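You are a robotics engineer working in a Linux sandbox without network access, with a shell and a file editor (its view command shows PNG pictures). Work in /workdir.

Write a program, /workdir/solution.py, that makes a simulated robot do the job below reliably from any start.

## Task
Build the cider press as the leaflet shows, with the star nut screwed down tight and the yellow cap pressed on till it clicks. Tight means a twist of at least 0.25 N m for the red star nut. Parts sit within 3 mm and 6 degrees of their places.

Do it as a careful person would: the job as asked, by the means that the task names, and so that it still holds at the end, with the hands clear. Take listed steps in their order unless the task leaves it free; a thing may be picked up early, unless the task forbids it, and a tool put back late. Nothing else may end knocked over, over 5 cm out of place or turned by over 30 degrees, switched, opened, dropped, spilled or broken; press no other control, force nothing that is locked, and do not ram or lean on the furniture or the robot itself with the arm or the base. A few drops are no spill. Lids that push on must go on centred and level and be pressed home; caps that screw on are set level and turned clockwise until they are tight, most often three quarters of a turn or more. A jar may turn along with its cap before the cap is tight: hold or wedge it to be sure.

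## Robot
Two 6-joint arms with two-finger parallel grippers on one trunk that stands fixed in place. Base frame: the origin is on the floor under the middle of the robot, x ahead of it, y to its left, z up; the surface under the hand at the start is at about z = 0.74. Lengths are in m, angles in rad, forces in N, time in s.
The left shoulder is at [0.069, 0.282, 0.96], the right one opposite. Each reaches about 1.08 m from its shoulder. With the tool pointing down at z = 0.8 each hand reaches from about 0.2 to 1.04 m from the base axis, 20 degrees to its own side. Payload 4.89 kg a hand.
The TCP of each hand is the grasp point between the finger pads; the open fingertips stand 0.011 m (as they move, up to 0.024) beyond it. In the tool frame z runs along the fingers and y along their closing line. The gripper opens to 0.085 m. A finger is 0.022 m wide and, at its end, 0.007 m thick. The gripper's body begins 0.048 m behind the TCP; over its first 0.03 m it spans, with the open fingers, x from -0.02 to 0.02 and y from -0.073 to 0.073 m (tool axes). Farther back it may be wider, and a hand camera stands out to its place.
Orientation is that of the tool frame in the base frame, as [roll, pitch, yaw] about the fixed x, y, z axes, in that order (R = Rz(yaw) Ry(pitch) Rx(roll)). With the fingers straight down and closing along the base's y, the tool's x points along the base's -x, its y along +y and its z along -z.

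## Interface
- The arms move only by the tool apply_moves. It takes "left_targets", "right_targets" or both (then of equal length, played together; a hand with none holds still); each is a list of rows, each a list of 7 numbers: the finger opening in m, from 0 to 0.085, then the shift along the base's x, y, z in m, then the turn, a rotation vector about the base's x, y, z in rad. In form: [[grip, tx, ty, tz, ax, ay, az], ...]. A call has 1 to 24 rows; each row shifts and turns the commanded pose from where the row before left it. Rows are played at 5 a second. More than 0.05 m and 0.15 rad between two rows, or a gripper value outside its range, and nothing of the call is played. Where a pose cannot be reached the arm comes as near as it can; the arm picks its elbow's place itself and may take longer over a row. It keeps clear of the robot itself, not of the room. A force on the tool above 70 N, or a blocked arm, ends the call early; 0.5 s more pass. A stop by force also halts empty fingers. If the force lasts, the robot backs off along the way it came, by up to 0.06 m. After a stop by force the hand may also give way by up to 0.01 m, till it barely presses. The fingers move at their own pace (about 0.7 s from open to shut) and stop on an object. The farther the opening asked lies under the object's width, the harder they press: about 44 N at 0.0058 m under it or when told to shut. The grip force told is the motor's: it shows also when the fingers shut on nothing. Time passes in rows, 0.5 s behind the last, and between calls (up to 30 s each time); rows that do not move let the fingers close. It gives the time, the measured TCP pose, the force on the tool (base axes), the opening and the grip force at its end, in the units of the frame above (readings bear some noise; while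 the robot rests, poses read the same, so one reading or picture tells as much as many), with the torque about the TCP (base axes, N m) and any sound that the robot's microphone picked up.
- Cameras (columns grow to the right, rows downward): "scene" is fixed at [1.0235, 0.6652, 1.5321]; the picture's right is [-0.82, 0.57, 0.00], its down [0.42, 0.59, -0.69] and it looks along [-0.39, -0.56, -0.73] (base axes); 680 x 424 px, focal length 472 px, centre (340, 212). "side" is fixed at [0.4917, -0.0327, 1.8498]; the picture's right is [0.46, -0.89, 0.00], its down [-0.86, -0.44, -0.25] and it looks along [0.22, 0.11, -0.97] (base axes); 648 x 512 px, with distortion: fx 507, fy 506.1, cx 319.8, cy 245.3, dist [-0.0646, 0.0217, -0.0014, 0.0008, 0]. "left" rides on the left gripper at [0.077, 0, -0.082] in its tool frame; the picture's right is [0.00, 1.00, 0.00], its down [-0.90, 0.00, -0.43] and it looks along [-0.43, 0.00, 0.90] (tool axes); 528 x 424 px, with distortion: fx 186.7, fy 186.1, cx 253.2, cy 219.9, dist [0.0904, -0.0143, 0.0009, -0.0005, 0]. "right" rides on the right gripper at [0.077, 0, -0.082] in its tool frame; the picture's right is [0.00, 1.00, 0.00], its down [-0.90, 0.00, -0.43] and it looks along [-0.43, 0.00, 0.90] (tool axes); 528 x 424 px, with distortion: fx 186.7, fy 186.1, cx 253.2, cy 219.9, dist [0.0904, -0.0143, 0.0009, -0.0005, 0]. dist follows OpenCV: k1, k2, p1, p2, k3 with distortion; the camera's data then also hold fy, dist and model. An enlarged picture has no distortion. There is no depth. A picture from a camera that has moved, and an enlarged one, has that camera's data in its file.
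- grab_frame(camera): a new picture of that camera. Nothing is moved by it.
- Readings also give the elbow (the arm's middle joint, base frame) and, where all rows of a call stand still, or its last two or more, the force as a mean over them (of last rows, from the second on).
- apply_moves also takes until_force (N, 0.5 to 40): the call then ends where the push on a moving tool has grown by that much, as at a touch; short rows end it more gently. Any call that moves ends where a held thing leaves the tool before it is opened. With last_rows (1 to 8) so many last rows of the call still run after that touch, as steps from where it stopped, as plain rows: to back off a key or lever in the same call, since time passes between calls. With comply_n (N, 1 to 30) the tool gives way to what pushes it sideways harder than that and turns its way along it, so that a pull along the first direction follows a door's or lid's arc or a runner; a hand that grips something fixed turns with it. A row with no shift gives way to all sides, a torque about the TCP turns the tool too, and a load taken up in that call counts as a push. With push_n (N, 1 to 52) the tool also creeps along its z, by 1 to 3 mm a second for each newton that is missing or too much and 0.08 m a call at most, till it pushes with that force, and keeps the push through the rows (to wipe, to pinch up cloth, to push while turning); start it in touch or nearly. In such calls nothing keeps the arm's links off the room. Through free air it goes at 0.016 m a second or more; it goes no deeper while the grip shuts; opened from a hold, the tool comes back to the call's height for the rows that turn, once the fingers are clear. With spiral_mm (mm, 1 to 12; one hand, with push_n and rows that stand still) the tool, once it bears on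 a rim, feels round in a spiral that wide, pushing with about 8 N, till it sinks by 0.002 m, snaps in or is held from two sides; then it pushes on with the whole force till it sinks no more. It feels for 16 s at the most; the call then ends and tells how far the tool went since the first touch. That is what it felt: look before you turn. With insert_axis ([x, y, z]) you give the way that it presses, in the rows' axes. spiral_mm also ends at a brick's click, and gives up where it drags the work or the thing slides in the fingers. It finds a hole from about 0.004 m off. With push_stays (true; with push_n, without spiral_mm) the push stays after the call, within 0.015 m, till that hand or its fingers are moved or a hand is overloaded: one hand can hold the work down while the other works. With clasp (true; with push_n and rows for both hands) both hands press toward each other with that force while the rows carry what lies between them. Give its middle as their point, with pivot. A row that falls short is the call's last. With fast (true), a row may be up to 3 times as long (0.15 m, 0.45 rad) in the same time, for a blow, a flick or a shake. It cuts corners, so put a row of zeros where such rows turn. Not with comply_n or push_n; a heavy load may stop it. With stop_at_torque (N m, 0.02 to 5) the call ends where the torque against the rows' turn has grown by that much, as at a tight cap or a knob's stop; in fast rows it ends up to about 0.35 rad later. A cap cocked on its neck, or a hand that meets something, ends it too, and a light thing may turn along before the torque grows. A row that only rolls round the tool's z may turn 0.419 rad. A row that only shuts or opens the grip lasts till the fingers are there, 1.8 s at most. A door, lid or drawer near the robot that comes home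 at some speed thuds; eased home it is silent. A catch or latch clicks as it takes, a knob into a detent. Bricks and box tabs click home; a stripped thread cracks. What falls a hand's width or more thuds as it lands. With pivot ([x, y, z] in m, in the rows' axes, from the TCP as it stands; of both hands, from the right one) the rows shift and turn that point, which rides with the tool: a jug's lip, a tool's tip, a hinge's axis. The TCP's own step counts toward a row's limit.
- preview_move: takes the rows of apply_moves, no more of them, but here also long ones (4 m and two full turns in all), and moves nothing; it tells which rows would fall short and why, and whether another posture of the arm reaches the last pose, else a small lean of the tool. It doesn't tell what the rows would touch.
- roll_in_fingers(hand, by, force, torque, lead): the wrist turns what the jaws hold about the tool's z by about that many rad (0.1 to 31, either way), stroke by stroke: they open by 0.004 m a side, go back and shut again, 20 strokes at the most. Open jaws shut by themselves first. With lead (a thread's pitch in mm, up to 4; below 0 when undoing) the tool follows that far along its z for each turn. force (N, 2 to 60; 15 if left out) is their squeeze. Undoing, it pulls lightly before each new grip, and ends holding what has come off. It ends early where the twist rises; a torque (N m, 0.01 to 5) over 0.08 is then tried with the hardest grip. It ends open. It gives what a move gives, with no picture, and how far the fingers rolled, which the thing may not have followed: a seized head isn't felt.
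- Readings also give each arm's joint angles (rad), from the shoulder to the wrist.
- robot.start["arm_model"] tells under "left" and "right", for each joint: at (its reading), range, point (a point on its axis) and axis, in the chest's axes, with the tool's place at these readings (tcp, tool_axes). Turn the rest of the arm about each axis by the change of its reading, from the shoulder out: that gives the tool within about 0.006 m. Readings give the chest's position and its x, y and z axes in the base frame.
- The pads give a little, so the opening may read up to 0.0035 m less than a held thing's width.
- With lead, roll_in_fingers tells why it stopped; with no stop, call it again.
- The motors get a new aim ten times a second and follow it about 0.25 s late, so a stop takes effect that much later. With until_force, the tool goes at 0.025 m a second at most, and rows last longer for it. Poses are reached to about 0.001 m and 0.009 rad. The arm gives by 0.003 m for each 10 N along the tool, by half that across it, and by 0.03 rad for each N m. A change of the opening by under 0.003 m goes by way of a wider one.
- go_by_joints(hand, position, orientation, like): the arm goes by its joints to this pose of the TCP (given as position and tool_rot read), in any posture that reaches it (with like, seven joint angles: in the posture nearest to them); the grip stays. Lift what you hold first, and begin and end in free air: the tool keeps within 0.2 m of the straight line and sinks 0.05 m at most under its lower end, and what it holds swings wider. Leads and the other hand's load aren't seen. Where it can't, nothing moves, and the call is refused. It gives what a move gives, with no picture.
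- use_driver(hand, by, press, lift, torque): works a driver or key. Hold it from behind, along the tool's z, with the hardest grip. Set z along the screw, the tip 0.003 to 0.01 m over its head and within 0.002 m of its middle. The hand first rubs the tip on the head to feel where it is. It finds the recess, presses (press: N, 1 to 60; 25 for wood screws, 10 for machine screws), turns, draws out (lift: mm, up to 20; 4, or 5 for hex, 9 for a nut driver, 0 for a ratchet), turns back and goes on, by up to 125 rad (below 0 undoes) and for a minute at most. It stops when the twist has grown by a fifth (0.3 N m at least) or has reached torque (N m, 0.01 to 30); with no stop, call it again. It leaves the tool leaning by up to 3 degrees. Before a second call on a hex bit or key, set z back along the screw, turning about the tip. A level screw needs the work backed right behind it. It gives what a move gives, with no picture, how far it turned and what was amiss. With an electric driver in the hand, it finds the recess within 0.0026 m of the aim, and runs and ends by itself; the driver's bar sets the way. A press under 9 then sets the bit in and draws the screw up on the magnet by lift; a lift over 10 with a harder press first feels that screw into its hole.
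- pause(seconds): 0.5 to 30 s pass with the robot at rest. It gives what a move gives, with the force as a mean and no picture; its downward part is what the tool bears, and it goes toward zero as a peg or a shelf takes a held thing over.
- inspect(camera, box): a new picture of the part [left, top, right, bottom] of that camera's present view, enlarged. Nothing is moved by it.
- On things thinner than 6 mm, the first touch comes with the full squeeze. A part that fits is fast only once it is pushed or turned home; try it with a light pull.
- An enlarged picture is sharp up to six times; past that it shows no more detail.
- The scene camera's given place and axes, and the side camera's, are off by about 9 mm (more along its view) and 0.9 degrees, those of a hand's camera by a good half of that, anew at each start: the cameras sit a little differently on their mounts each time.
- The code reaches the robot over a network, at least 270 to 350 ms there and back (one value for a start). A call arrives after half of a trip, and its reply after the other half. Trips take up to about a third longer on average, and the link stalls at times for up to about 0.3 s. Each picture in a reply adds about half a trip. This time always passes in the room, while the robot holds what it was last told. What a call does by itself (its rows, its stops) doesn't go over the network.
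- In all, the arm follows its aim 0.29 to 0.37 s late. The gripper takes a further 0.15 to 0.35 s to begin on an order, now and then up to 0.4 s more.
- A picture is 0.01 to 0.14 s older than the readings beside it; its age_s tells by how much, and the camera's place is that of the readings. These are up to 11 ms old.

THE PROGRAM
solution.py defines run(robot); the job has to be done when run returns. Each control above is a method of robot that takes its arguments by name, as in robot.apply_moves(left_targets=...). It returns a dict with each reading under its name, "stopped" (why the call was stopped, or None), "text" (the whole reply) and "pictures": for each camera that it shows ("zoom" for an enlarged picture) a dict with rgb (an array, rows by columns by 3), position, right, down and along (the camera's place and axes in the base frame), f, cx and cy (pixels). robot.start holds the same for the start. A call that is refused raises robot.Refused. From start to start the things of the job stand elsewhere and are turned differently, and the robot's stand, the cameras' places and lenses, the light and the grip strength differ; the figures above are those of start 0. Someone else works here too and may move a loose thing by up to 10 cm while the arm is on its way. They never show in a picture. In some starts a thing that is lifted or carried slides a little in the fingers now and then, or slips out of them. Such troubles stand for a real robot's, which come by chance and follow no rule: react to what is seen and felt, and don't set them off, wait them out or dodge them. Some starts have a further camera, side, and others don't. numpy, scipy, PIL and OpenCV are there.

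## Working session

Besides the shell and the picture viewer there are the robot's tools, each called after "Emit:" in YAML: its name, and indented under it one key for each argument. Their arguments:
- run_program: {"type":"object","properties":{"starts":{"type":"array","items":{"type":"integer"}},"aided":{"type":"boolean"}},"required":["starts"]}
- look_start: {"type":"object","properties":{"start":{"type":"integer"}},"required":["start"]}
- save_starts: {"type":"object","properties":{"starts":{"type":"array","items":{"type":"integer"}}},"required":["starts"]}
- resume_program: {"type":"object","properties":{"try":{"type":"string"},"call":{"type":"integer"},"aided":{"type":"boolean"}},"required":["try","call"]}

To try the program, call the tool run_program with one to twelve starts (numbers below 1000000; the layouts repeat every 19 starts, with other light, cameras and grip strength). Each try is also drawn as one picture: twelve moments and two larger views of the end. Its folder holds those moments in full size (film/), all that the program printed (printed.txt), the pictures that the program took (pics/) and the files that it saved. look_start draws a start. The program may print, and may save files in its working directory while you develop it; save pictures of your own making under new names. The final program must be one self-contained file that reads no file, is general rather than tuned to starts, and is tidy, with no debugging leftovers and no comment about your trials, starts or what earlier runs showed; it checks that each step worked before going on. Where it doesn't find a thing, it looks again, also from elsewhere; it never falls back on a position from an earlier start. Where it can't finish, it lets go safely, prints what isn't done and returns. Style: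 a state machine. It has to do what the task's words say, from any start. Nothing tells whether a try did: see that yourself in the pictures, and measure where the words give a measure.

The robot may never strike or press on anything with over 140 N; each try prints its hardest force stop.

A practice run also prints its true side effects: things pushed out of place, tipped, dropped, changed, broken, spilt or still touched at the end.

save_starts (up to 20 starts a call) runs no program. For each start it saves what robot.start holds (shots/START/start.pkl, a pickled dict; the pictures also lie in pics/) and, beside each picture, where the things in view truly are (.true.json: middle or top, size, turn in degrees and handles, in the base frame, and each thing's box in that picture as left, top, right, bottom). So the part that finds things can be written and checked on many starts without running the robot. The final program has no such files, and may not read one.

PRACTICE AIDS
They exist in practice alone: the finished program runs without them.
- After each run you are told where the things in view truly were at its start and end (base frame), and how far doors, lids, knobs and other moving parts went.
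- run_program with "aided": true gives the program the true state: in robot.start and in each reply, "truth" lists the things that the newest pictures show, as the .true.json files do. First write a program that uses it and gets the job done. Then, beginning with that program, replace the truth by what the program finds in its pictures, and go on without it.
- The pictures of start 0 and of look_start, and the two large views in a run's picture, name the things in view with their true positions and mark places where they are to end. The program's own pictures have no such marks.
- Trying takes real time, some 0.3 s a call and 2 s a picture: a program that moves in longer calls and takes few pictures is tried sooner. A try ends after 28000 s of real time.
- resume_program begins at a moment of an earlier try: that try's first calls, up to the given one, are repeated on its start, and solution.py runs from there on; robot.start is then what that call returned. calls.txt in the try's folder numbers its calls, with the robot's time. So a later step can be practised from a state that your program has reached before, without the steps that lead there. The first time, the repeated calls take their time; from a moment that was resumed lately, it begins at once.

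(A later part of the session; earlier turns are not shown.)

View /workdir/s1.png

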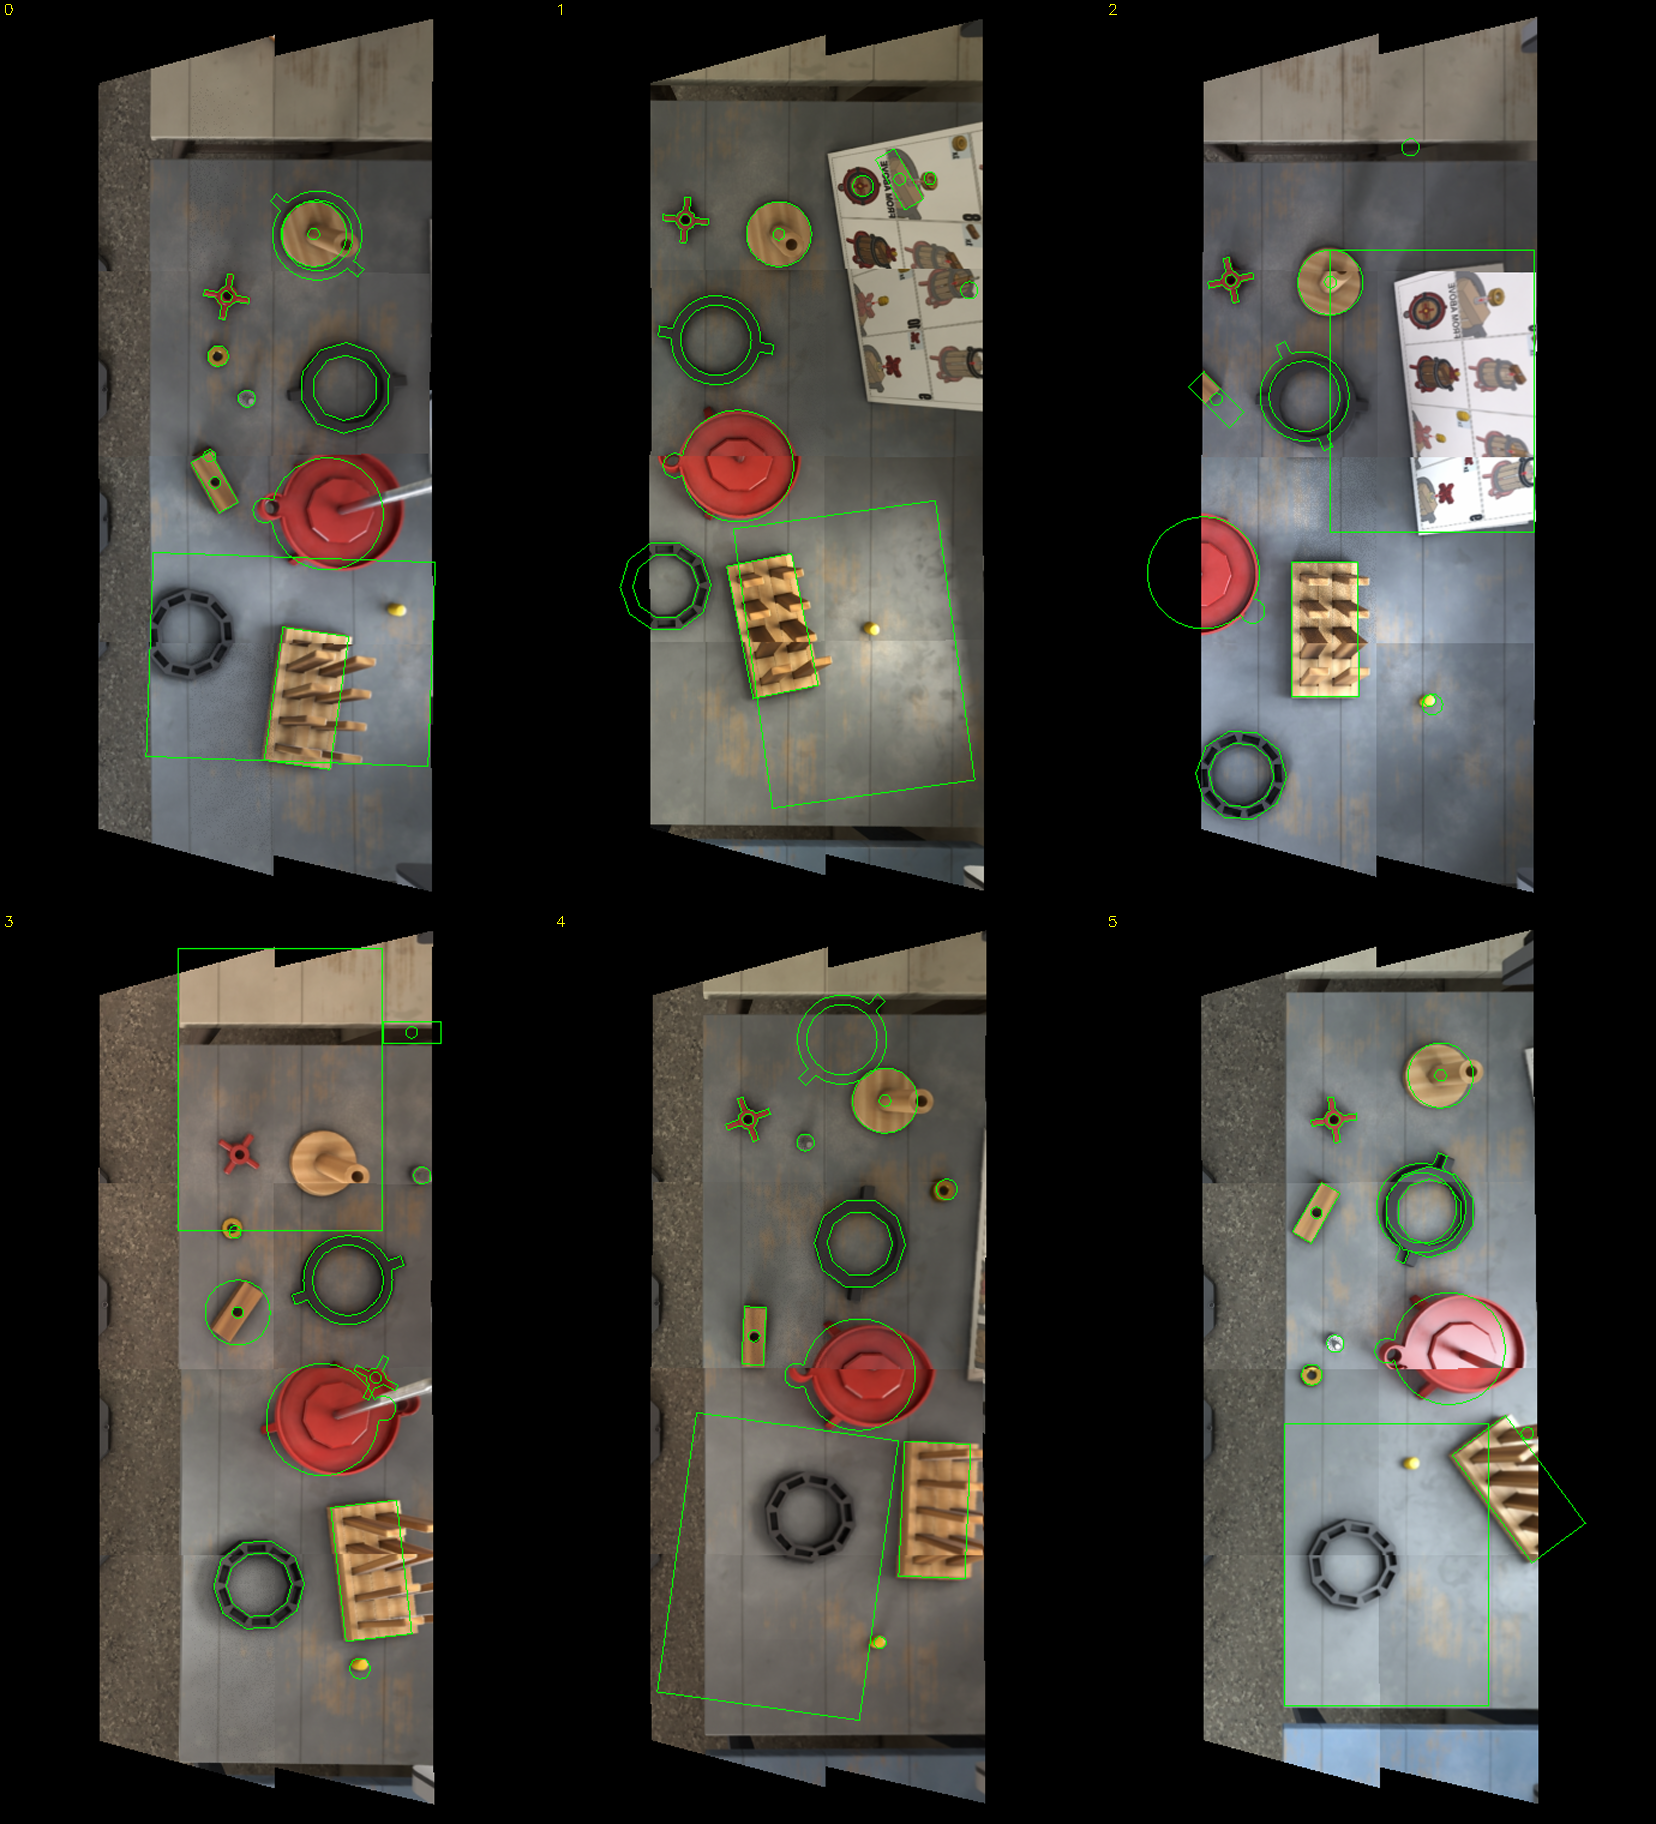

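```bash
cd /workdir && ls && wc -l src/*.py dev/*.py && cat src/a_shapes.py
```

```text
build.py
dev
pics
runs
s1.png
s2.png
sheet.py
shots
solution.py
src
start0
   337 src/a_shapes.py
   210 src/b_vision.py
    94 src/c_detect.py
   239 src/d_arm.py
   103 src/e_steps.py
   255 src/f_job.py
   101 src/z_dev.py
  1238 dev/core.py
    48 dev/exbase.py
    33 dev/kin.py
    18 dev/ld.py
    19 dev/m1.py
    29 dev/m2.py
    22 dev/m3.py
    26 dev/m4.py
    16 dev/m5.py
   111 dev/meas.py
    11 dev/t1.py
    11 dev/t2.py
    12 dev/t3.py
    21 dev/t4.py
    19 dev/t5.py
    40 dev/t6.py
    61 dev/vt.py
     6 dev/x1.py
  3080 total
"""Builds the cider press of the leaflet with two arms and their hand cameras.

A state machine (class Job) surveys the table, calibrates the cameras on the pan
and then takes each step of the leaflet through find, pick, place, fasten and
check. Things are located by fitting their shapes to the edges in the pictures.
Poses are 4x4 matrices in the base frame; lengths are in m and angles in rad.
"""
import itertools
from collections import namedtuple
from functools import lru_cache

import cv2
import numpy as np
from numpy.linalg import inv, norm
from scipy import ndimage
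from scipy.optimize import least_squares
from scipy.spatial.transform import Rotation

DEG = np.pi / 180
TABLE = 0.74


# ---------------------------------------------------------------- poses

def pose_of(position=(0, 0, 0), turn=(0, 0, 0)):
    pose = np.eye(4)
    pose[:3, :3] = cv2.Rodrigues(np.array(turn, float))[0]
    pose[:3, 3] = position
    return pose


def shift(x=0.0, y=0.0, z=0.0):
    return pose_of((x, y, z))


def spin(x=0.0, y=0.0, z=0.0):
    return pose_of(turn=(x, y, z))


def turn_of(pose):
    return Rotation.from_matrix(pose[:3, :3]).as_rotvec()


def twist_of(pose):
    return np.r_[pose[:3, 3], turn_of(pose)]


def gap(start, end):
    """Shift and turn, in base axes, that lead from one pose to another."""
    return np.r_[end[:3, 3] - start[:3, 3], turn_of(end @ inv(start))]


def carry(pose, points):
    return points @ pose[:3, :3].T + pose[:3, 3]


def unit(vectors):
    return vectors / (norm(vectors, axis=-1, keepdims=True) + 1e-12)


def dot(a, b):
    return (a * b).sum(-1)


def yaw_of(pose):
    return np.arctan2(pose[1, 0] - pose[0, 1], pose[0, 0] + pose[1, 1])


def lean_of(pose):
    return np.arccos(np.clip(pose[2, 2], -1, 1))


def wrap(angle, period=2 * np.pi):
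    return (angle + period / 2) % period - period / 2


# ---------------------------------------------------------------- shapes

def polygon(apothem, sides):
    angles = (np.arange(sides) + 0.5) * 2 * np.pi / sides
    return np.c_[np.cos(angles), np.sin(angles)] * apothem / np.cos(np.pi / sides)


def circle(radius):
    return polygon(radius, 64 if radius > 0.04 else 32)


def rectangle(half_x, half_y):
    return np.array([(half_x, half_y), (-half_x, half_y), (-half_x, -half_y), (half_x, -half_y)])


class Prism:
    """A convex piece between two level outlines, or a hole of that shape."""

    def __init__(self, outline, low, high, top=None, at=np.eye(4), chamfer=0.0,
                 hole=False, dark=False, tint=None):
        self.hole, self.dark, self.chamfer, self.tint = hole or dark, dark, chamfer, tint
        count = len(outline)
        self.low = carry(at, np.c_[outline, np.full(count, low)])
        self.high = carry(at, np.c_[outline if top is None else top, np.full(count, high)])
        self.up = at[:3, 2]
        walls = unit(np.cross(np.roll(self.low, -1, 0) - self.low, self.high - self.low))
        self.walls = walls * np.sign(dot(walls, self.low - self.low.mean(0)))[:, None]

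    def planes(self):
        normals = np.r_[self.walls, [self.up, -self.up]]
        return np.c_[normals, dot(normals, np.r_[self.low, self.high[:1], self.low[:1]])]

    def edges(self, spacing):
        """Rows of point, direction, the normals of both faces, and sharpness."""
        walls = -self.walls if self.hole else self.walls
        rows = []
        for k in range(len(walls)):
            lines = [(self.high[k - 1], self.high[k], self.up, walls[k - 1], True)]
            if not self.hole:
                lines += [(self.low[k - 1], self.low[k], -self.up, walls[k - 1], True),
                          (self.low[k], self.high[k], walls[k], walls[k - 1], len(walls) == 4)]
            for start, end, face, other, sharp in lines:
                count = int(norm(end - start) / spacing) + 1
                along = unit(end - start)
                rows += [(*(start + (end - start) * (i + 0.5) / count), *along, *face, *other, sharp)
                         for i in range(count)]
        return np.array(rows)


def within(prisms, rows):
    inside = np.zeros(len(rows), bool)
    for planes in (prism.planes() for prism in prisms):
        inside |= (rows[:, :3] @ planes[:, :3].T < planes[:, 3] + 1e-5).all(1)
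    return inside


class Body:
    """A rigid thing: its edges as a camera sees them and its convex solids."""

    def __init__(self, tint, shapes, solids=None, gaps=(), spacing=0.004):
        self.tint, self.shapes, edges = tint, shapes, []
        for shape in shapes:
            rows = shape.edges(spacing)
            covers = [other for other in shapes if not (other is shape or other.hole or shape.hole)]
            buried = within(covers, rows) & ~within([other for other in shapes if other.hole], rows)
            edges.append(rows[~buried & ~within(gaps, rows)])
        counts = [len(rows) for rows in edges]
        self.points, self.along, self.face, self.other, sharp = np.hsplit(np.vstack(edges), [3, 6, 9, 12])
        self.sharp = sharp[:, 0] > 0
        self.chamfer = np.repeat([shape.chamfer for shape in shapes], counts) * self.sharp
        self.dark = np.repeat([shape.dark for shape in shapes], counts)
        self.tints = np.repeat([shape.tint or tint for shape in shapes], counts)
        solids = solids or [shape for shape in shapes if not shape.hole]
        planes = [solid.planes() for solid in solids]
        self.planes = np.vstack(planes)
        self.firsts = np.cumsum([0] + [len(rows) for rows in planes[:-1]])
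        self.solid_tints = np.array([solid.tint or tint for solid in solids])
        self.hull = np.vstack([solid.edges(0.006)[:, :3] for solid in solids])
        self.bound()

    def bound(self):
        self.lower, self.upper = self.hull.min(0), self.hull.max(0)
        self.middle = (self.lower + self.upper) / 2
        self.radius = norm(self.hull - self.middle, axis=1).max()

    def distance(self, points, limit):
        """Least distance of the points from the solids, looked at up to the limit."""
        near = points[((points > self.lower - limit) & (points < self.upper + limit)).all(1)]
        if not len(near):
            return limit
        heights = near @ self.planes[:, :3].T - self.planes[:, 3]
        return min(limit, np.maximum.reduceat(heights, self.firsts, 1).min())

    def crossings(self, points, rays):
        """Where each line enters each solid, in ray lengths; infinite for a miss."""
        slopes = rays @ self.planes[:, :3].T + 1e-12
        lengths = (self.planes[:, 3] - points @ self.planes[:, :3].T) / slopes
        enter = np.maximum.reduceat(np.where(slopes < 0, lengths, -np.inf), self.firsts, 1)
        leave = np.minimum.reduceat(np.where(slopes > 0, lengths, np.inf), self.firsts, 1)
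        return np.where(enter < leave, (enter + leave) / 2, np.inf)


class Group(Body):
    """Things that are fitted as one, in the axes of the given pose."""

    def __init__(self, origin, things):
        parts = [(body, inv(origin) @ pose) for body, pose in things]
        for name in ("points", "hull"):
            setattr(self, name, np.vstack([carry(pose, getattr(body, name)) for body, pose in parts]))
        for name in ("along", "face", "other"):
            setattr(self, name, np.vstack([getattr(body, name) @ pose[:3, :3].T for body, pose in parts]))
        for name in ("sharp", "chamfer", "dark", "tints", "solid_tints"):
            setattr(self, name, np.concatenate([getattr(body, name) for body, _ in parts]))
        self.planes = np.vstack([(body.planes * (1, 1, 1, -1)) @ inv(pose) * (1, 1, 1, -1) for body, pose in parts])
        starts = np.cumsum([0] + [len(body.planes) for body, _ in parts])
        self.firsts = np.concatenate([body.firsts + start for (body, _), start in zip(parts, starts)])
        self.bound()


class Thing:
    """A body and where it is; the pose is None as long as that is not known."""

    def __init__(self, body, pose=None):
        self.body, self.pose = body, pose

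    def __iter__(self):
        return iter((self.body, self.pose))

    def outline(self, margin=0.0):
        points = self.body.hull + margin * unit(self.body.hull - self.body.middle)
        return carry(self.pose, points)


def clearance(body, pose, scene, limit=0.02):
    """Least distance between a body and the things of a scene, up to the limit."""
    middle = carry(pose, body.middle)
    for thing, place in scene:
        if norm(carry(place, thing.middle) - middle) < body.radius + thing.radius + limit:
            relative = inv(place) @ pose
            limit = min(thing.distance(carry(relative, body.hull), max(limit, 0)),
                        body.distance(carry(inv(relative), thing.hull), max(limit, 0)), limit)
    return limit


def around(count, radius=0.0, first=0.0):
    return [spin(z=first + k * 2 * np.pi / count) @ shift(radius) for k in range(count)]


def wall(inner, outer, low, high, sides):
    """A ring, as convex pieces."""
    slope = np.tan(np.pi / sides)
    piece = np.array([(outer, outer * slope), (inner, inner * slope),
                      (inner, -inner * slope), (outer, -outer * slope)])
    return [Prism(piece, low, high, at=at) for at in around(sides)]


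def rod(radius, low, high, **more):
    return Prism(circle(radius), low, high, **more)


def box(half_x, half_y, low, high, **more):
    return Prism(rectangle(half_x, half_y), low, high, **more)


# ---------------------------------------------------------------- the kit

FLOOR, BOSS_TOP, THREAD_TOP, SPINDLE_TOP, PITCH = 0.045, 0.051, 0.195, 0.216, 0.003
SPOUT = shift(y=-0.1038)
SLOTS = around(10, 0.0615)
RACK_SLOTS = [shift(0.044 * i, 0.054 * j, 0.006) for j in (-0.5, 0.5) for i in range(-2, 3)]


def make_pan():
    spindle = [rod(0.007, BOSS_TOP, 0.197, tint="steel"),
               rod(0.007, 0.197, SPINDLE_TOP, top=circle(0.0045), chamfer=0.0013, tint="steel")]
    boss = Prism(polygon(0.0495, 10), FLOOR, BOSS_TOP, chamfer=0.0025)
    shapes = [rod(0.093, 0.049, 0.055), rod(0.0887, FLOOR, 0.055, hole=True),
              Prism(polygon(0.047, 10), BOSS_TOP - 0.0001, BOSS_TOP),
              rod(0.0201, 0.040, 0.055, at=SPOUT), rod(0.0163, FLOOR, 0.055, at=SPOUT, hole=True)]
    legs = [box(0.012, 0.007, 0.0, 0.040, at=at) for at in around(3, 0.088, 90 * DEG)]
    solids = [rod(0.0925, 0.040, FLOOR), boss, rod(0.0195, 0.040, 0.055, at=SPOUT)]
    return Body("red", shapes + spindle, solids + wall(0.0887, 0.0922, FLOOR, 0.055, 24) + legs + spindle,
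                gaps=[box(0.019, 0.008, 0.0, 0.06, at=shift(y=-0.089))])


def make_hoop():
    lugs = [box(0.011, 0.008, 0.001, 0.0155, at=at, chamfer=0.0008) for at in around(2, 0.085)]
    return Body("iron", [rod(0.074, 0.0, 0.016), rod(0.0566, 0.013, 0.016, hole=True)] + lugs,
                wall(0.0566, 0.0734, 0.013, 0.016, 24) + wall(0.070, 0.0734, 0.0, 0.013, 24) + lugs)


PAN = make_pan()
HOOP = make_hoop()
FOOT = Body("iron", [Prism(polygon(0.072, 10), 0.0, 0.016), Prism(polygon(0.050, 10), 0.0, 0.016, hole=True)]
            + [box(0.0058, 0.0148, 0.0, 0.016, at=at, dark=True) for at in SLOTS],
            wall(0.050, 0.072, 0.0, 0.016, 10), spacing=0.006)
STAVE = Body("wood", [box(0.0055, 0.0145, 0.0, 0.100, chamfer=0.0012)], spacing=0.003)
RACK = Body("wood", [box(0.1121, 0.0552, 0.0, 0.018)], spacing=0.006)
PLATE = Body("wood", [rod(0.054, 0.0, 0.012, chamfer=0.0008), rod(0.017, 0.012, 0.089, chamfer=0.0008),
                      rod(0.0076, 0.0, 0.089, dark=True)])
BLOCK = Body("wood", [box(0.048, 0.018, 0.0, 0.022, chamfer=0.0007), rod(0.0077, 0.0, 0.022, dark=True)],
             spacing=0.003)
THRUST = Body("brass", [rod(0.017, 0.0, 0.010, chamfer=0.0008), rod(0.0075, 0.0, 0.009, hole=True)])
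NUT = Body("red", [rod(0.016, 0.0, 0.022, chamfer=0.0007), rod(0.0072, 0.0, 0.022, dark=True)]
           + [box(0.012, 0.005, 0.010, 0.0215, at=at, chamfer=0.0022) for at in around(4, 0.026)], spacing=0.002)
STRAINER = Body("steel", [rod(0.010, 0.0, 0.010), rod(0.014, 0.010, 0.012),
                          rod(0.006, 0.012, 0.033, chamfer=0.0018)], spacing=0.002)
CAP = Body("yellow", [rod(0.0098, 0.0, 0.019, chamfer=0.002)], spacing=0.002)
LEAFLET = Body("paper", [Prism(rectangle(0.17, 0.235) + (0.16, 0), 0.0, 0.30,
                               top=rectangle(0.01, 0.235) + (0.16, 0))], spacing=0.02)


# ---------------------------------------------------------------- the gripper

OPEN = 0.085
CAMERA = shift(0.077, 0, -0.082) @ spin(y=-np.arcsin(0.4303)) @ spin(z=90 * DEG)
DOWN = spin(y=np.pi)


def fingertip(width):
    """How far the fingertips stand beyond the TCP."""
    return np.sqrt(0.0571 ** 2 - (0.0376 - (OPEN - width) / 2) ** 2) - 0.032


@lru_cache(None)
def gripper_of(millimetres):
    width = millimetres / 1000
    side, tip = width / 2, fingertip(width)
    knuckle = np.array([np.interp(width, (0.011, 0.03, OPEN), values)
                        for values in ((0.059, 0.061, 0.062), (-0.066, -0.071, -0.087))])

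    def link(start, end, thickness):
        along = unit(np.subtract(end, start)) * thickness / 2
        across = np.array([-along[1], along[0]])
        return [start - along / 2 + across, start - along / 2 - across, end + along - across, end + along + across]

    profiles = [
        (0.011, [(side, tip), (side + 0.007, tip), (side + 0.007, tip - 0.037), (side, tip - 0.037)]),
        (0.011, [(side + 0.007, tip - 0.002), (side + 0.0135, tip - 0.007),
                 (side + 0.0135, tip - 0.037), (side + 0.007, tip - 0.037)]),
        (0.0145, rectangle(0.013, 0.009) + (side + 0.013, tip - 0.046)),
        (0.0195, link((side + 0.0078, tip - 0.043), (0.0127, -0.076), 0.011)),
        (0.0175, link((side + 0.026, tip - 0.049), knuckle, 0.014)),
        (0.0175, link(knuckle, (0.03, -0.095), 0.014))]
    sideways = spin(z=90 * DEG) @ spin(x=90 * DEG)
    pieces = [Prism(np.array(profile), -half, half, at=flip @ sideways)
              for half, profile in profiles for flip in around(2)]
    pieces += [box(0.013, 0.02, -0.102, -0.048), Prism(polygon(0.039, 12), -0.2, -0.102),
               box(0.03, 0.036, -0.102, -0.08), Prism(polygon(0.055, 12), -0.30, -0.185),
               box(0.013, 0.017, -0.121, -0.084, at=shift(-0.042)),
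               box(0.0185, 0.014, -0.117, -0.083, at=shift(0.0825)),
               box(0.025, 0.01, -0.14, -0.112, at=shift(0.06))]
    return Body("iron", pieces, spacing=0.05), Body("iron", pieces[:12], spacing=0.05)


def gripper(width):
    return gripper_of(round(width * 1000))[0]


def fingers(width):
    return gripper_of(round(width * 1000))[1]
```

```bash
cd /workdir && cat src/b_vision.py src/c_detect.py
```

```text
# ---------------------------------------------------------------- fitting shapes to pictures

COLOURS = {name: np.log(np.add(rgb, 10.0)) for name, rgb in dict(
    table=(115, 118, 122), iron=(58, 59, 62), steel=(165, 168, 172), paper=(215, 215, 215),
    red=(175, 50, 50), wood=(190, 145, 95), brass=(190, 158, 50), yellow=(235, 210, 60)).items()}
GREY = np.full(3, 1 / 3)
TRIALS = np.r_[np.zeros((1, 6)), np.random.default_rng(0).normal(size=(1500, 6))]

Fit = namedtuple("Fit", "pose score seen information")
Edges = namedtuple("Edges", "points normals steps response weights")


@lru_cache(None)
def cue(inside, outside):
    """Weights of log colour that tell one tint from another, 1 for the usual contrast."""
    if inside == outside or "steel" in (inside, outside):
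        return np.zeros(3)
    contrast = COLOURS[inside] - COLOURS[outside]
    weights = contrast - 0.9 * contrast.mean()
    return weights / (weights @ contrast)


class View:
    """An enlarged picture of a hand camera, with the hand's pose at that moment."""

    def __init__(self, picture, lens, width):
        self.lens, self.width = lens, width
        self.focal, self.centre = picture["f"], np.array([picture["cx"], picture["cy"]])
        self.tool = lens.reported(picture) @ inv(lens.nominal)
        self.levels = {0: np.log(picture["rgb"].astype(np.float32) + 10)}
        self.size = np.array(picture["rgb"].shape[1::-1])

    @property
    def camera(self):
        return self.tool @ self.lens.mount

    def project(self, points):
        local = carry(inv(self.camera), points)
        return local[..., :2] / np.maximum(local[..., 2:], 1e-3) * self.focal + self.centre

    def shows(self, points, border=3):
        pixels = self.project(points)
        return ((pixels > border) & (pixels < self.size - 1 - border)).all(-1)

    def colours(self, points, blur=0):
        if blur not in self.levels:
            self.levels[blur] = cv2.GaussianBlur(self.levels[0], (0, 0), blur / 2)
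        pixels = self.project(points).astype(np.float32)
        return cv2.remap(self.levels[blur], pixels, None, cv2.INTER_LINEAR, borderMode=cv2.BORDER_REPLICATE)

    def visible_edges(self, body, pose, scene):
        """Points on the edges in view, their directions and outward normals, cues and weights."""
        eye = self.camera[:3, 3]
        sight = unit(carry(inv(pose), eye) - body.points)
        front, side = dot(body.face, sight), dot(body.other, sight)
        outline = (front > 0) != (side > 0)
        crease = (front > 0) & (side > 0) & body.sharp & (body.chamfer < 0.0014)
        keep = np.flatnonzero((outline | crease) & self.shows(carry(pose, body.points)))
        outline, face, other, sight = outline[keep], body.face[keep], body.other[keep], sight[keep]
        normals = unit(np.cross(body.along[keep], sight))
        normals *= np.sign(dot(normals, np.where(outline[:, None], face + other, other)))[:, None]
        inset = body.chamfer[keep] * np.minimum(dot(normals, face), dot(normals, other))
        points = body.points[keep] - (normals * (inset * outline)[:, None]
                                      + (face + other) * (body.chamfer[keep] * ~outline / 2)[:, None])
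        probes = carry(pose, body.points[keep] + 0.0007 * np.where(outline[:, None], normals, face + other))
        hidden = np.zeros(len(keep), bool)
        behind, depth = np.full(len(keep), "table", "U6"), np.full(len(keep), -np.inf)
        for thing, place in [(body, pose), (fingers(self.width), self.tool), *scene]:
            rays = unit(probes - eye)
            if not len(keep) or norm(np.cross(rays, carry(place, thing.middle) - eye), axis=1).min() > thing.radius:
                continue
            lengths = thing.crossings(carry(inv(place), probes), (eye - probes) @ place[:3, :3])
            hidden |= ((lengths > 0) & (lengths < 1)).any(1)
            lengths[lengths > 0] = -np.inf
            nearer = lengths.max(1) > depth
            behind[nearer] = thing.solid_tints[lengths.argmax(1)][nearer]
            depth = np.maximum(depth, lengths.max(1))
        tints = body.tints[keep]
        cues = np.array([cue(*pair) for pair in zip(tints, np.where(outline, behind, tints))]).reshape(-1, 3)
        cues[body.dark[keep] & ~cues.any(1)] = 1.6 * GREY
        cues[body.dark[keep] & (behind == "table")] = 1.6 * GREY
        weights = np.where(cues.any(1), 1.0, np.where(outline, 0.6, 0.35))
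        turn = pose[:3, :3].T
        return [values[~hidden] for values in
                (carry(pose, points), body.along[keep] @ turn, normals @ turn, cues, weights)]

    def measure(self, body, pose, scene, span):
        """How much the picture looks like each edge of the body, along the edge's normal."""
        points, along, normals, cues, weights = self.visible_edges(body, pose, scene)
        if not len(points):
            return None
        pixel = carry(inv(self.camera), points)[:, 2] / self.focal
        steps = np.maximum(span / 12, 0.7 * pixel)
        offsets = (np.arange(-15, 16) * steps[:, None])[..., None] * normals[:, None]
        blur = int(min(8, np.median(steps / pixel)))
        profile = sum(self.colours((points + along * steps[:, None] * tap)[:, None] + offsets, blur)
                      for tap in (-2.5, 0, 2.5)) / 3
        fall = -5 * ndimage.gaussian_filter1d(profile, 1.1, axis=1, order=1, mode="nearest")
        response = np.where(cues.any(1)[:, None], dot(fall, cues[:, None]), 2.2 * np.abs(fall @ GREY))
        return Edges(points, normals, steps, np.maximum(response, 0), weights)


def fit(views, body, pose, freedom, span, scene=(), frame=None):
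    """Moves a body till its edges lie on those of the pictures.

    freedom gives the expected shifts and turns about the axes of frame (the base's
    axes at the body if left out), span how far off the edges may be at first.
    """
    frame = pose_of(pose[:3, 3]) if frame is None else frame
    sigma = np.r_[np.maximum(freedom, 1e-7), 0.00012]
    start, twist, fine = inv(frame) @ pose, np.zeros(7), 0
    while fine < 3:
        pivot = frame @ pose_of(twist[:3])
        pose = pivot @ pose_of(turn=twist[3:6]) @ start
        found = [edges for edges in (view.measure(body, pose, scene, span) for view in views) if edges]
        if sum(len(edges.points) for edges in found) < 8:
            return Fit(pose, 0.0, 0, np.zeros((6, 6)))
        points, normals, steps, response, weights = map(np.concatenate, zip(*found))
        normals = normals @ pivot[:3, :3]
        slopes = np.c_[normals, np.cross(carry(inv(pivot), points), normals), weights > 0.5]
        rows = np.arange(len(points))
        if span > 0.0012:
            twist[:6] += search(slopes[:, :6], steps, response, weights, twist[:6], sigma[:6], span)
            span /= 2
            continue
        fine += 1
        inner = response[:, 1:-1]
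        peaks = np.tanh(2 * inner) * (inner >= response[:, :-2]) * (inner > response[:, 2:])
        best = 1 + (peaks * np.exp(-0.5 * (np.arange(-14, 15) * fine / 9) ** 2)).argmax(1)
        before, peak, after = (response[rows, best + k] for k in (-1, 0, 1))
        offsets = (best - 15 + np.clip((after - before) / (4 * peak - 2 * before - 2 * after + 1e-9), -0.5, 0.5)) * steps
        noise = np.hypot(0.00015, 0.6 * steps)
        trust = weights * np.tanh(2 * peak) ** 2 * min(1, 60 * len(found) / weights.sum()) / noise ** 2
        change = np.r_[np.zeros(6), twist[6]]
        for _ in range(5):
            robust = trust / (1 + ((offsets - slopes @ change) / noise) ** 2)
            information = slopes.T @ (slopes * robust[:, None])
            change = np.linalg.solve(information + np.diag(sigma ** -2),
                                     slopes.T @ (robust * offsets) - np.r_[twist[:6], 0] / sigma ** 2)
        twist = np.r_[twist[:6] + change[:6], change[6]]
    agreement = np.tanh(3 * peak) * np.exp(-0.125 * ((offsets - slopes @ change) / noise) ** 2)
    information = information[:6, :6] - np.outer(information[:6, 6], information[6, :6]) / (
        information[6, 6] + sigma[6] ** -2)
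    return Fit(frame @ pose_of(twist[:3], twist[3:6]) @ start,
               np.average(agreement, weights=weights ** 2), len(points), information)


def search(slopes, steps, response, weights, twist, sigma, span):
    """The change of pose, of many tried, that puts the most edges on a response."""
    chosen = slice(None, None, len(steps) // 300 + 1)
    slopes, steps, weights = slopes[chosen], steps[chosen], weights[chosen]
    reward = ndimage.gaussian_filter1d(np.tanh(2 * response[chosen]), 0.8, axis=1)
    reward = (reward - reward.mean(1, keepdims=True)) * (weights / weights.sum())[:, None]
    reward[:, [0, -1]] = 0
    spread = np.linalg.cholesky(inv(slopes.T @ slopes / len(steps) / (0.3 * span) ** 2 + np.diag(sigma ** -2)))
    best = np.zeros(6)
    for scale, count in ((1, None), (0.35, 500), (0.15, 300)):
        trials = best + scale * TRIALS[:count] @ spread.T
        columns = np.clip(np.rint(trials @ slopes.T / steps).astype(int) + 15, 0, 30)
        scores = reward[np.arange(len(steps)), columns].sum(1) - 0.004 * dot((twist + trials) / sigma, (twist + trials) / sigma)
        best = trials[scores.argmax()]
    return best


def lying(offset, turn=0.0, height=0.0):
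    """The freedom of a thing that rests on a level surface."""
    return np.array([offset, offset, height, 0, 0, turn])


class Lens:
    """Where a hand's camera sits on its tool: as reported and as calibrated."""

    def __init__(self, nominal):
        self.nominal, self.mount = nominal, nominal

    @staticmethod
    def reported(picture):
        axes = np.column_stack([picture[name] for name in ("right", "down", "along")])
        return pose_of(picture["position"], Rotation.from_matrix(axes).as_rotvec())


def calibrate(views, pan, scene):
    """Finds the mounts of the cameras and the pan's pose from views of the pan."""
    lenses = list(dict.fromkeys(view.lens for view in views))
    usual = np.r_[0.005, 0.005, 0.01, [0.7 * DEG] * 3]
    for span in (0.012, 0.003, 0.002):
        freedom = np.r_[[span] * 3, span * 2, span * 2, span * 8]
        fits = [(view, fit([view], PAN, pan, freedom, span, scene)) for view in views]
        sights = [(view, inv(view.camera) @ found.pose, inv(view.camera) @ pose_of(found.pose[:3, 3]),
                   np.linalg.cholesky(found.information + 1e-6 * np.eye(6)).T)
                  for view, found in fits if found.score > 0.3]

        first = np.array([twist_of(inv(lens.nominal) @ lens.mount) for lens in lenses])

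        def adopt(values):
            for lens, twist in zip(lenses, first + values[4:].reshape(-1, 6)):
                lens.mount = lens.nominal @ pose_of(twist[:3], twist[3:])
            return pose_of(values[:3]) @ pan @ spin(z=values[3])

        def misfit(values):
            place = adopt(values)
            errors = [root @ twist_of(inv(view.camera @ frame) @ place @ inv(view.camera @ seen) @ view.camera @ frame)
                      for view, seen, frame, root in sights]
            return np.concatenate([*errors, [(place[2, 3] - TABLE) / 0.0005],
                                   *(first + values[4:].reshape(-1, 6)) / usual])

        pan = adopt(least_squares(misfit, np.zeros(4 + first.size), x_scale=0.01, loss="soft_l1", f_scale=3).x)
    return pan, [fit([view], PAN, pan, lying(0), 0, scene).score for view in views]


# ---------------------------------------------------------------- finding things on the table

CELL = 0.003
CHROMA = np.array([[1, -1, 0] / np.sqrt(2), [1, 1, -2] / np.sqrt(6)]).T


class Plan:
    """The views drawn from above, as a level at the given height would look."""

    def __init__(self, views, height, corner=(0.2, -0.76), size=(0.92, 1.52)):
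        self.corner = np.array(corner)
        x, y = np.meshgrid(*(low + np.arange(0, length, CELL) for low, length in zip(corner, size)))
        self.points = np.dstack([x, y, np.full(x.shape, TABLE + height)])
        self.colours, self.rough = np.zeros(x.shape + (3,), np.float32), np.zeros(x.shape, np.float32)
        steepest = np.zeros(x.shape)
        for view in views:
            steep = unit(view.camera[:3, 3] - self.points)[..., 2] * view.shows(self.points)
            better = steep > steepest
            grey = view.levels[0].mean(2)
            rough = np.abs(cv2.GaussianBlur(grey, (0, 0), 0.7) - cv2.GaussianBlur(grey, (0, 0), 2))
            pixels = view.project(self.points).astype(np.float32)
            self.colours[better] = view.colours(self.points, 2)[better]
            self.rough[better] = cv2.remap(cv2.blur(rough, (5, 5)), pixels, None, cv2.INTER_LINEAR)[better]
            steepest = np.maximum(steep, steepest)
        self.known = steepest > 0

    def likeness(self, tint):
        """How much each cell looks like the tint, from 0 to 1."""
        chroma, grey = self.colours @ CHROMA, self.colours.mean(2)
        plain = np.exp(-(norm(chroma, axis=2) / 0.35) ** 4)
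        if tint == "steel":
            return np.tanh(self.rough / 0.025) * plain
        if tint == "paper":
            return np.clip((grey - np.median(grey[self.known]) - 0.15) / 0.3, 0, 1) * plain
        if tint == "iron":
            near = cv2.medianBlur((grey * 40).astype(np.uint8), 41) / 40
            return np.clip((near - grey + 0.1) / 0.6, 0, 1) * plain
        usual = COLOURS[tint] @ CHROMA
        hue = np.arccos(np.clip(unit(chroma) @ unit(usual), -1, 1))
        return np.clip((norm(chroma, axis=2) / norm(usual) - 0.25) / 0.35, 0, 1) * np.exp(-(hue / (30 * DEG)) ** 4)

    def covered(self, things):
        """The cells on which the things stand."""
        mask = np.zeros(self.known.shape, np.uint8)
        for body, pose in things:
            mask |= footprint(body, shift(*-self.corner) @ pose, mask.shape)
        return mask > 0

    def seeds(self, body, rest, turns, taken=(), count=4, band=0.01):
        """The poses at which the body's footprint matches best, with their scores."""
        free = self.known & ~self.covered(taken)
        likeness = np.where(free, self.likeness(body.tint), 0.25).astype(np.float32)
        half = int((norm(carry(rest, body.hull)[:, :2], axis=1).max() + band) / CELL) + 2
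        scores = []
        for turn in turns:
            inside = footprint(body, shift(half * CELL, half * CELL) @ spin(z=turn) @ rest, (2 * half + 1,) * 2)
            depth = (ndimage.distance_transform_edt(inside) - ndimage.distance_transform_edt(1 - inside)) * CELL
            inner = np.where(depth > band, 0.3, 1.0) * inside
            outer = (depth < -1.1 * CELL) * (depth > -band - CELL)
            scores.append(cv2.filter2D(likeness, -1, np.float32(inner / inner.sum() - outer / outer.sum())))
        best, found = np.max(scores, 0), []
        for _ in range(count):
            cell = np.unravel_index(best.argmax(), best.shape)
            turn = turns[np.argmax([score[cell] for score in scores])]
            found.append((best[cell], shift(*self.points[cell][:2], TABLE) @ spin(z=turn) @ rest))
            best[norm(self.points - self.points[cell], axis=2) < min(0.03, body.radius)] = -1
        return found


def footprint(body, pose, shape):
    mask = np.zeros(shape, np.uint8)
    for piece in sorted(body.shapes, key=lambda piece: piece.hole):
        if not piece.hole or (body.tint == "iron") != piece.dark:
            corners = carry(pose, np.r_[piece.low, piece.high])[:, :2] / CELL
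            cv2.fillConvexPoly(mask, cv2.convexHull(np.rint(corners * 16).astype(np.int32)),
                               int(not piece.hole), shift=4)
    return mask


def detect(plan, views, body, turns, scene, rest=np.eye(4)):
    """The best place in the views for a body that is not yet in the scene, and its score."""
    period = 2 * np.pi / (turns or 1)
    angles = np.linspace(0, period, int(period * min(16, body.radius / 0.006)) if turns else 1, endpoint=False)
    best = Fit(None, 0.0, 0, None)
    for likeness, pose in plan.seeds(body, rest, angles, scene):
        if likeness > 0.12:
            shown = [view.shows(carry(pose, body.hull)).mean() - norm(view.camera[:2, 3] - pose[:2, 3]) for view in views]
            found = fit([views[np.argmax(shown)]], body, pose, lying(0.006, 0.06 * bool(turns), 0.003), 0.008, scene)
            score = found.score * min(1, likeness / 0.35, found.seen / 30)
            if score > best.score:
                best = found._replace(score=score)
    return best
```

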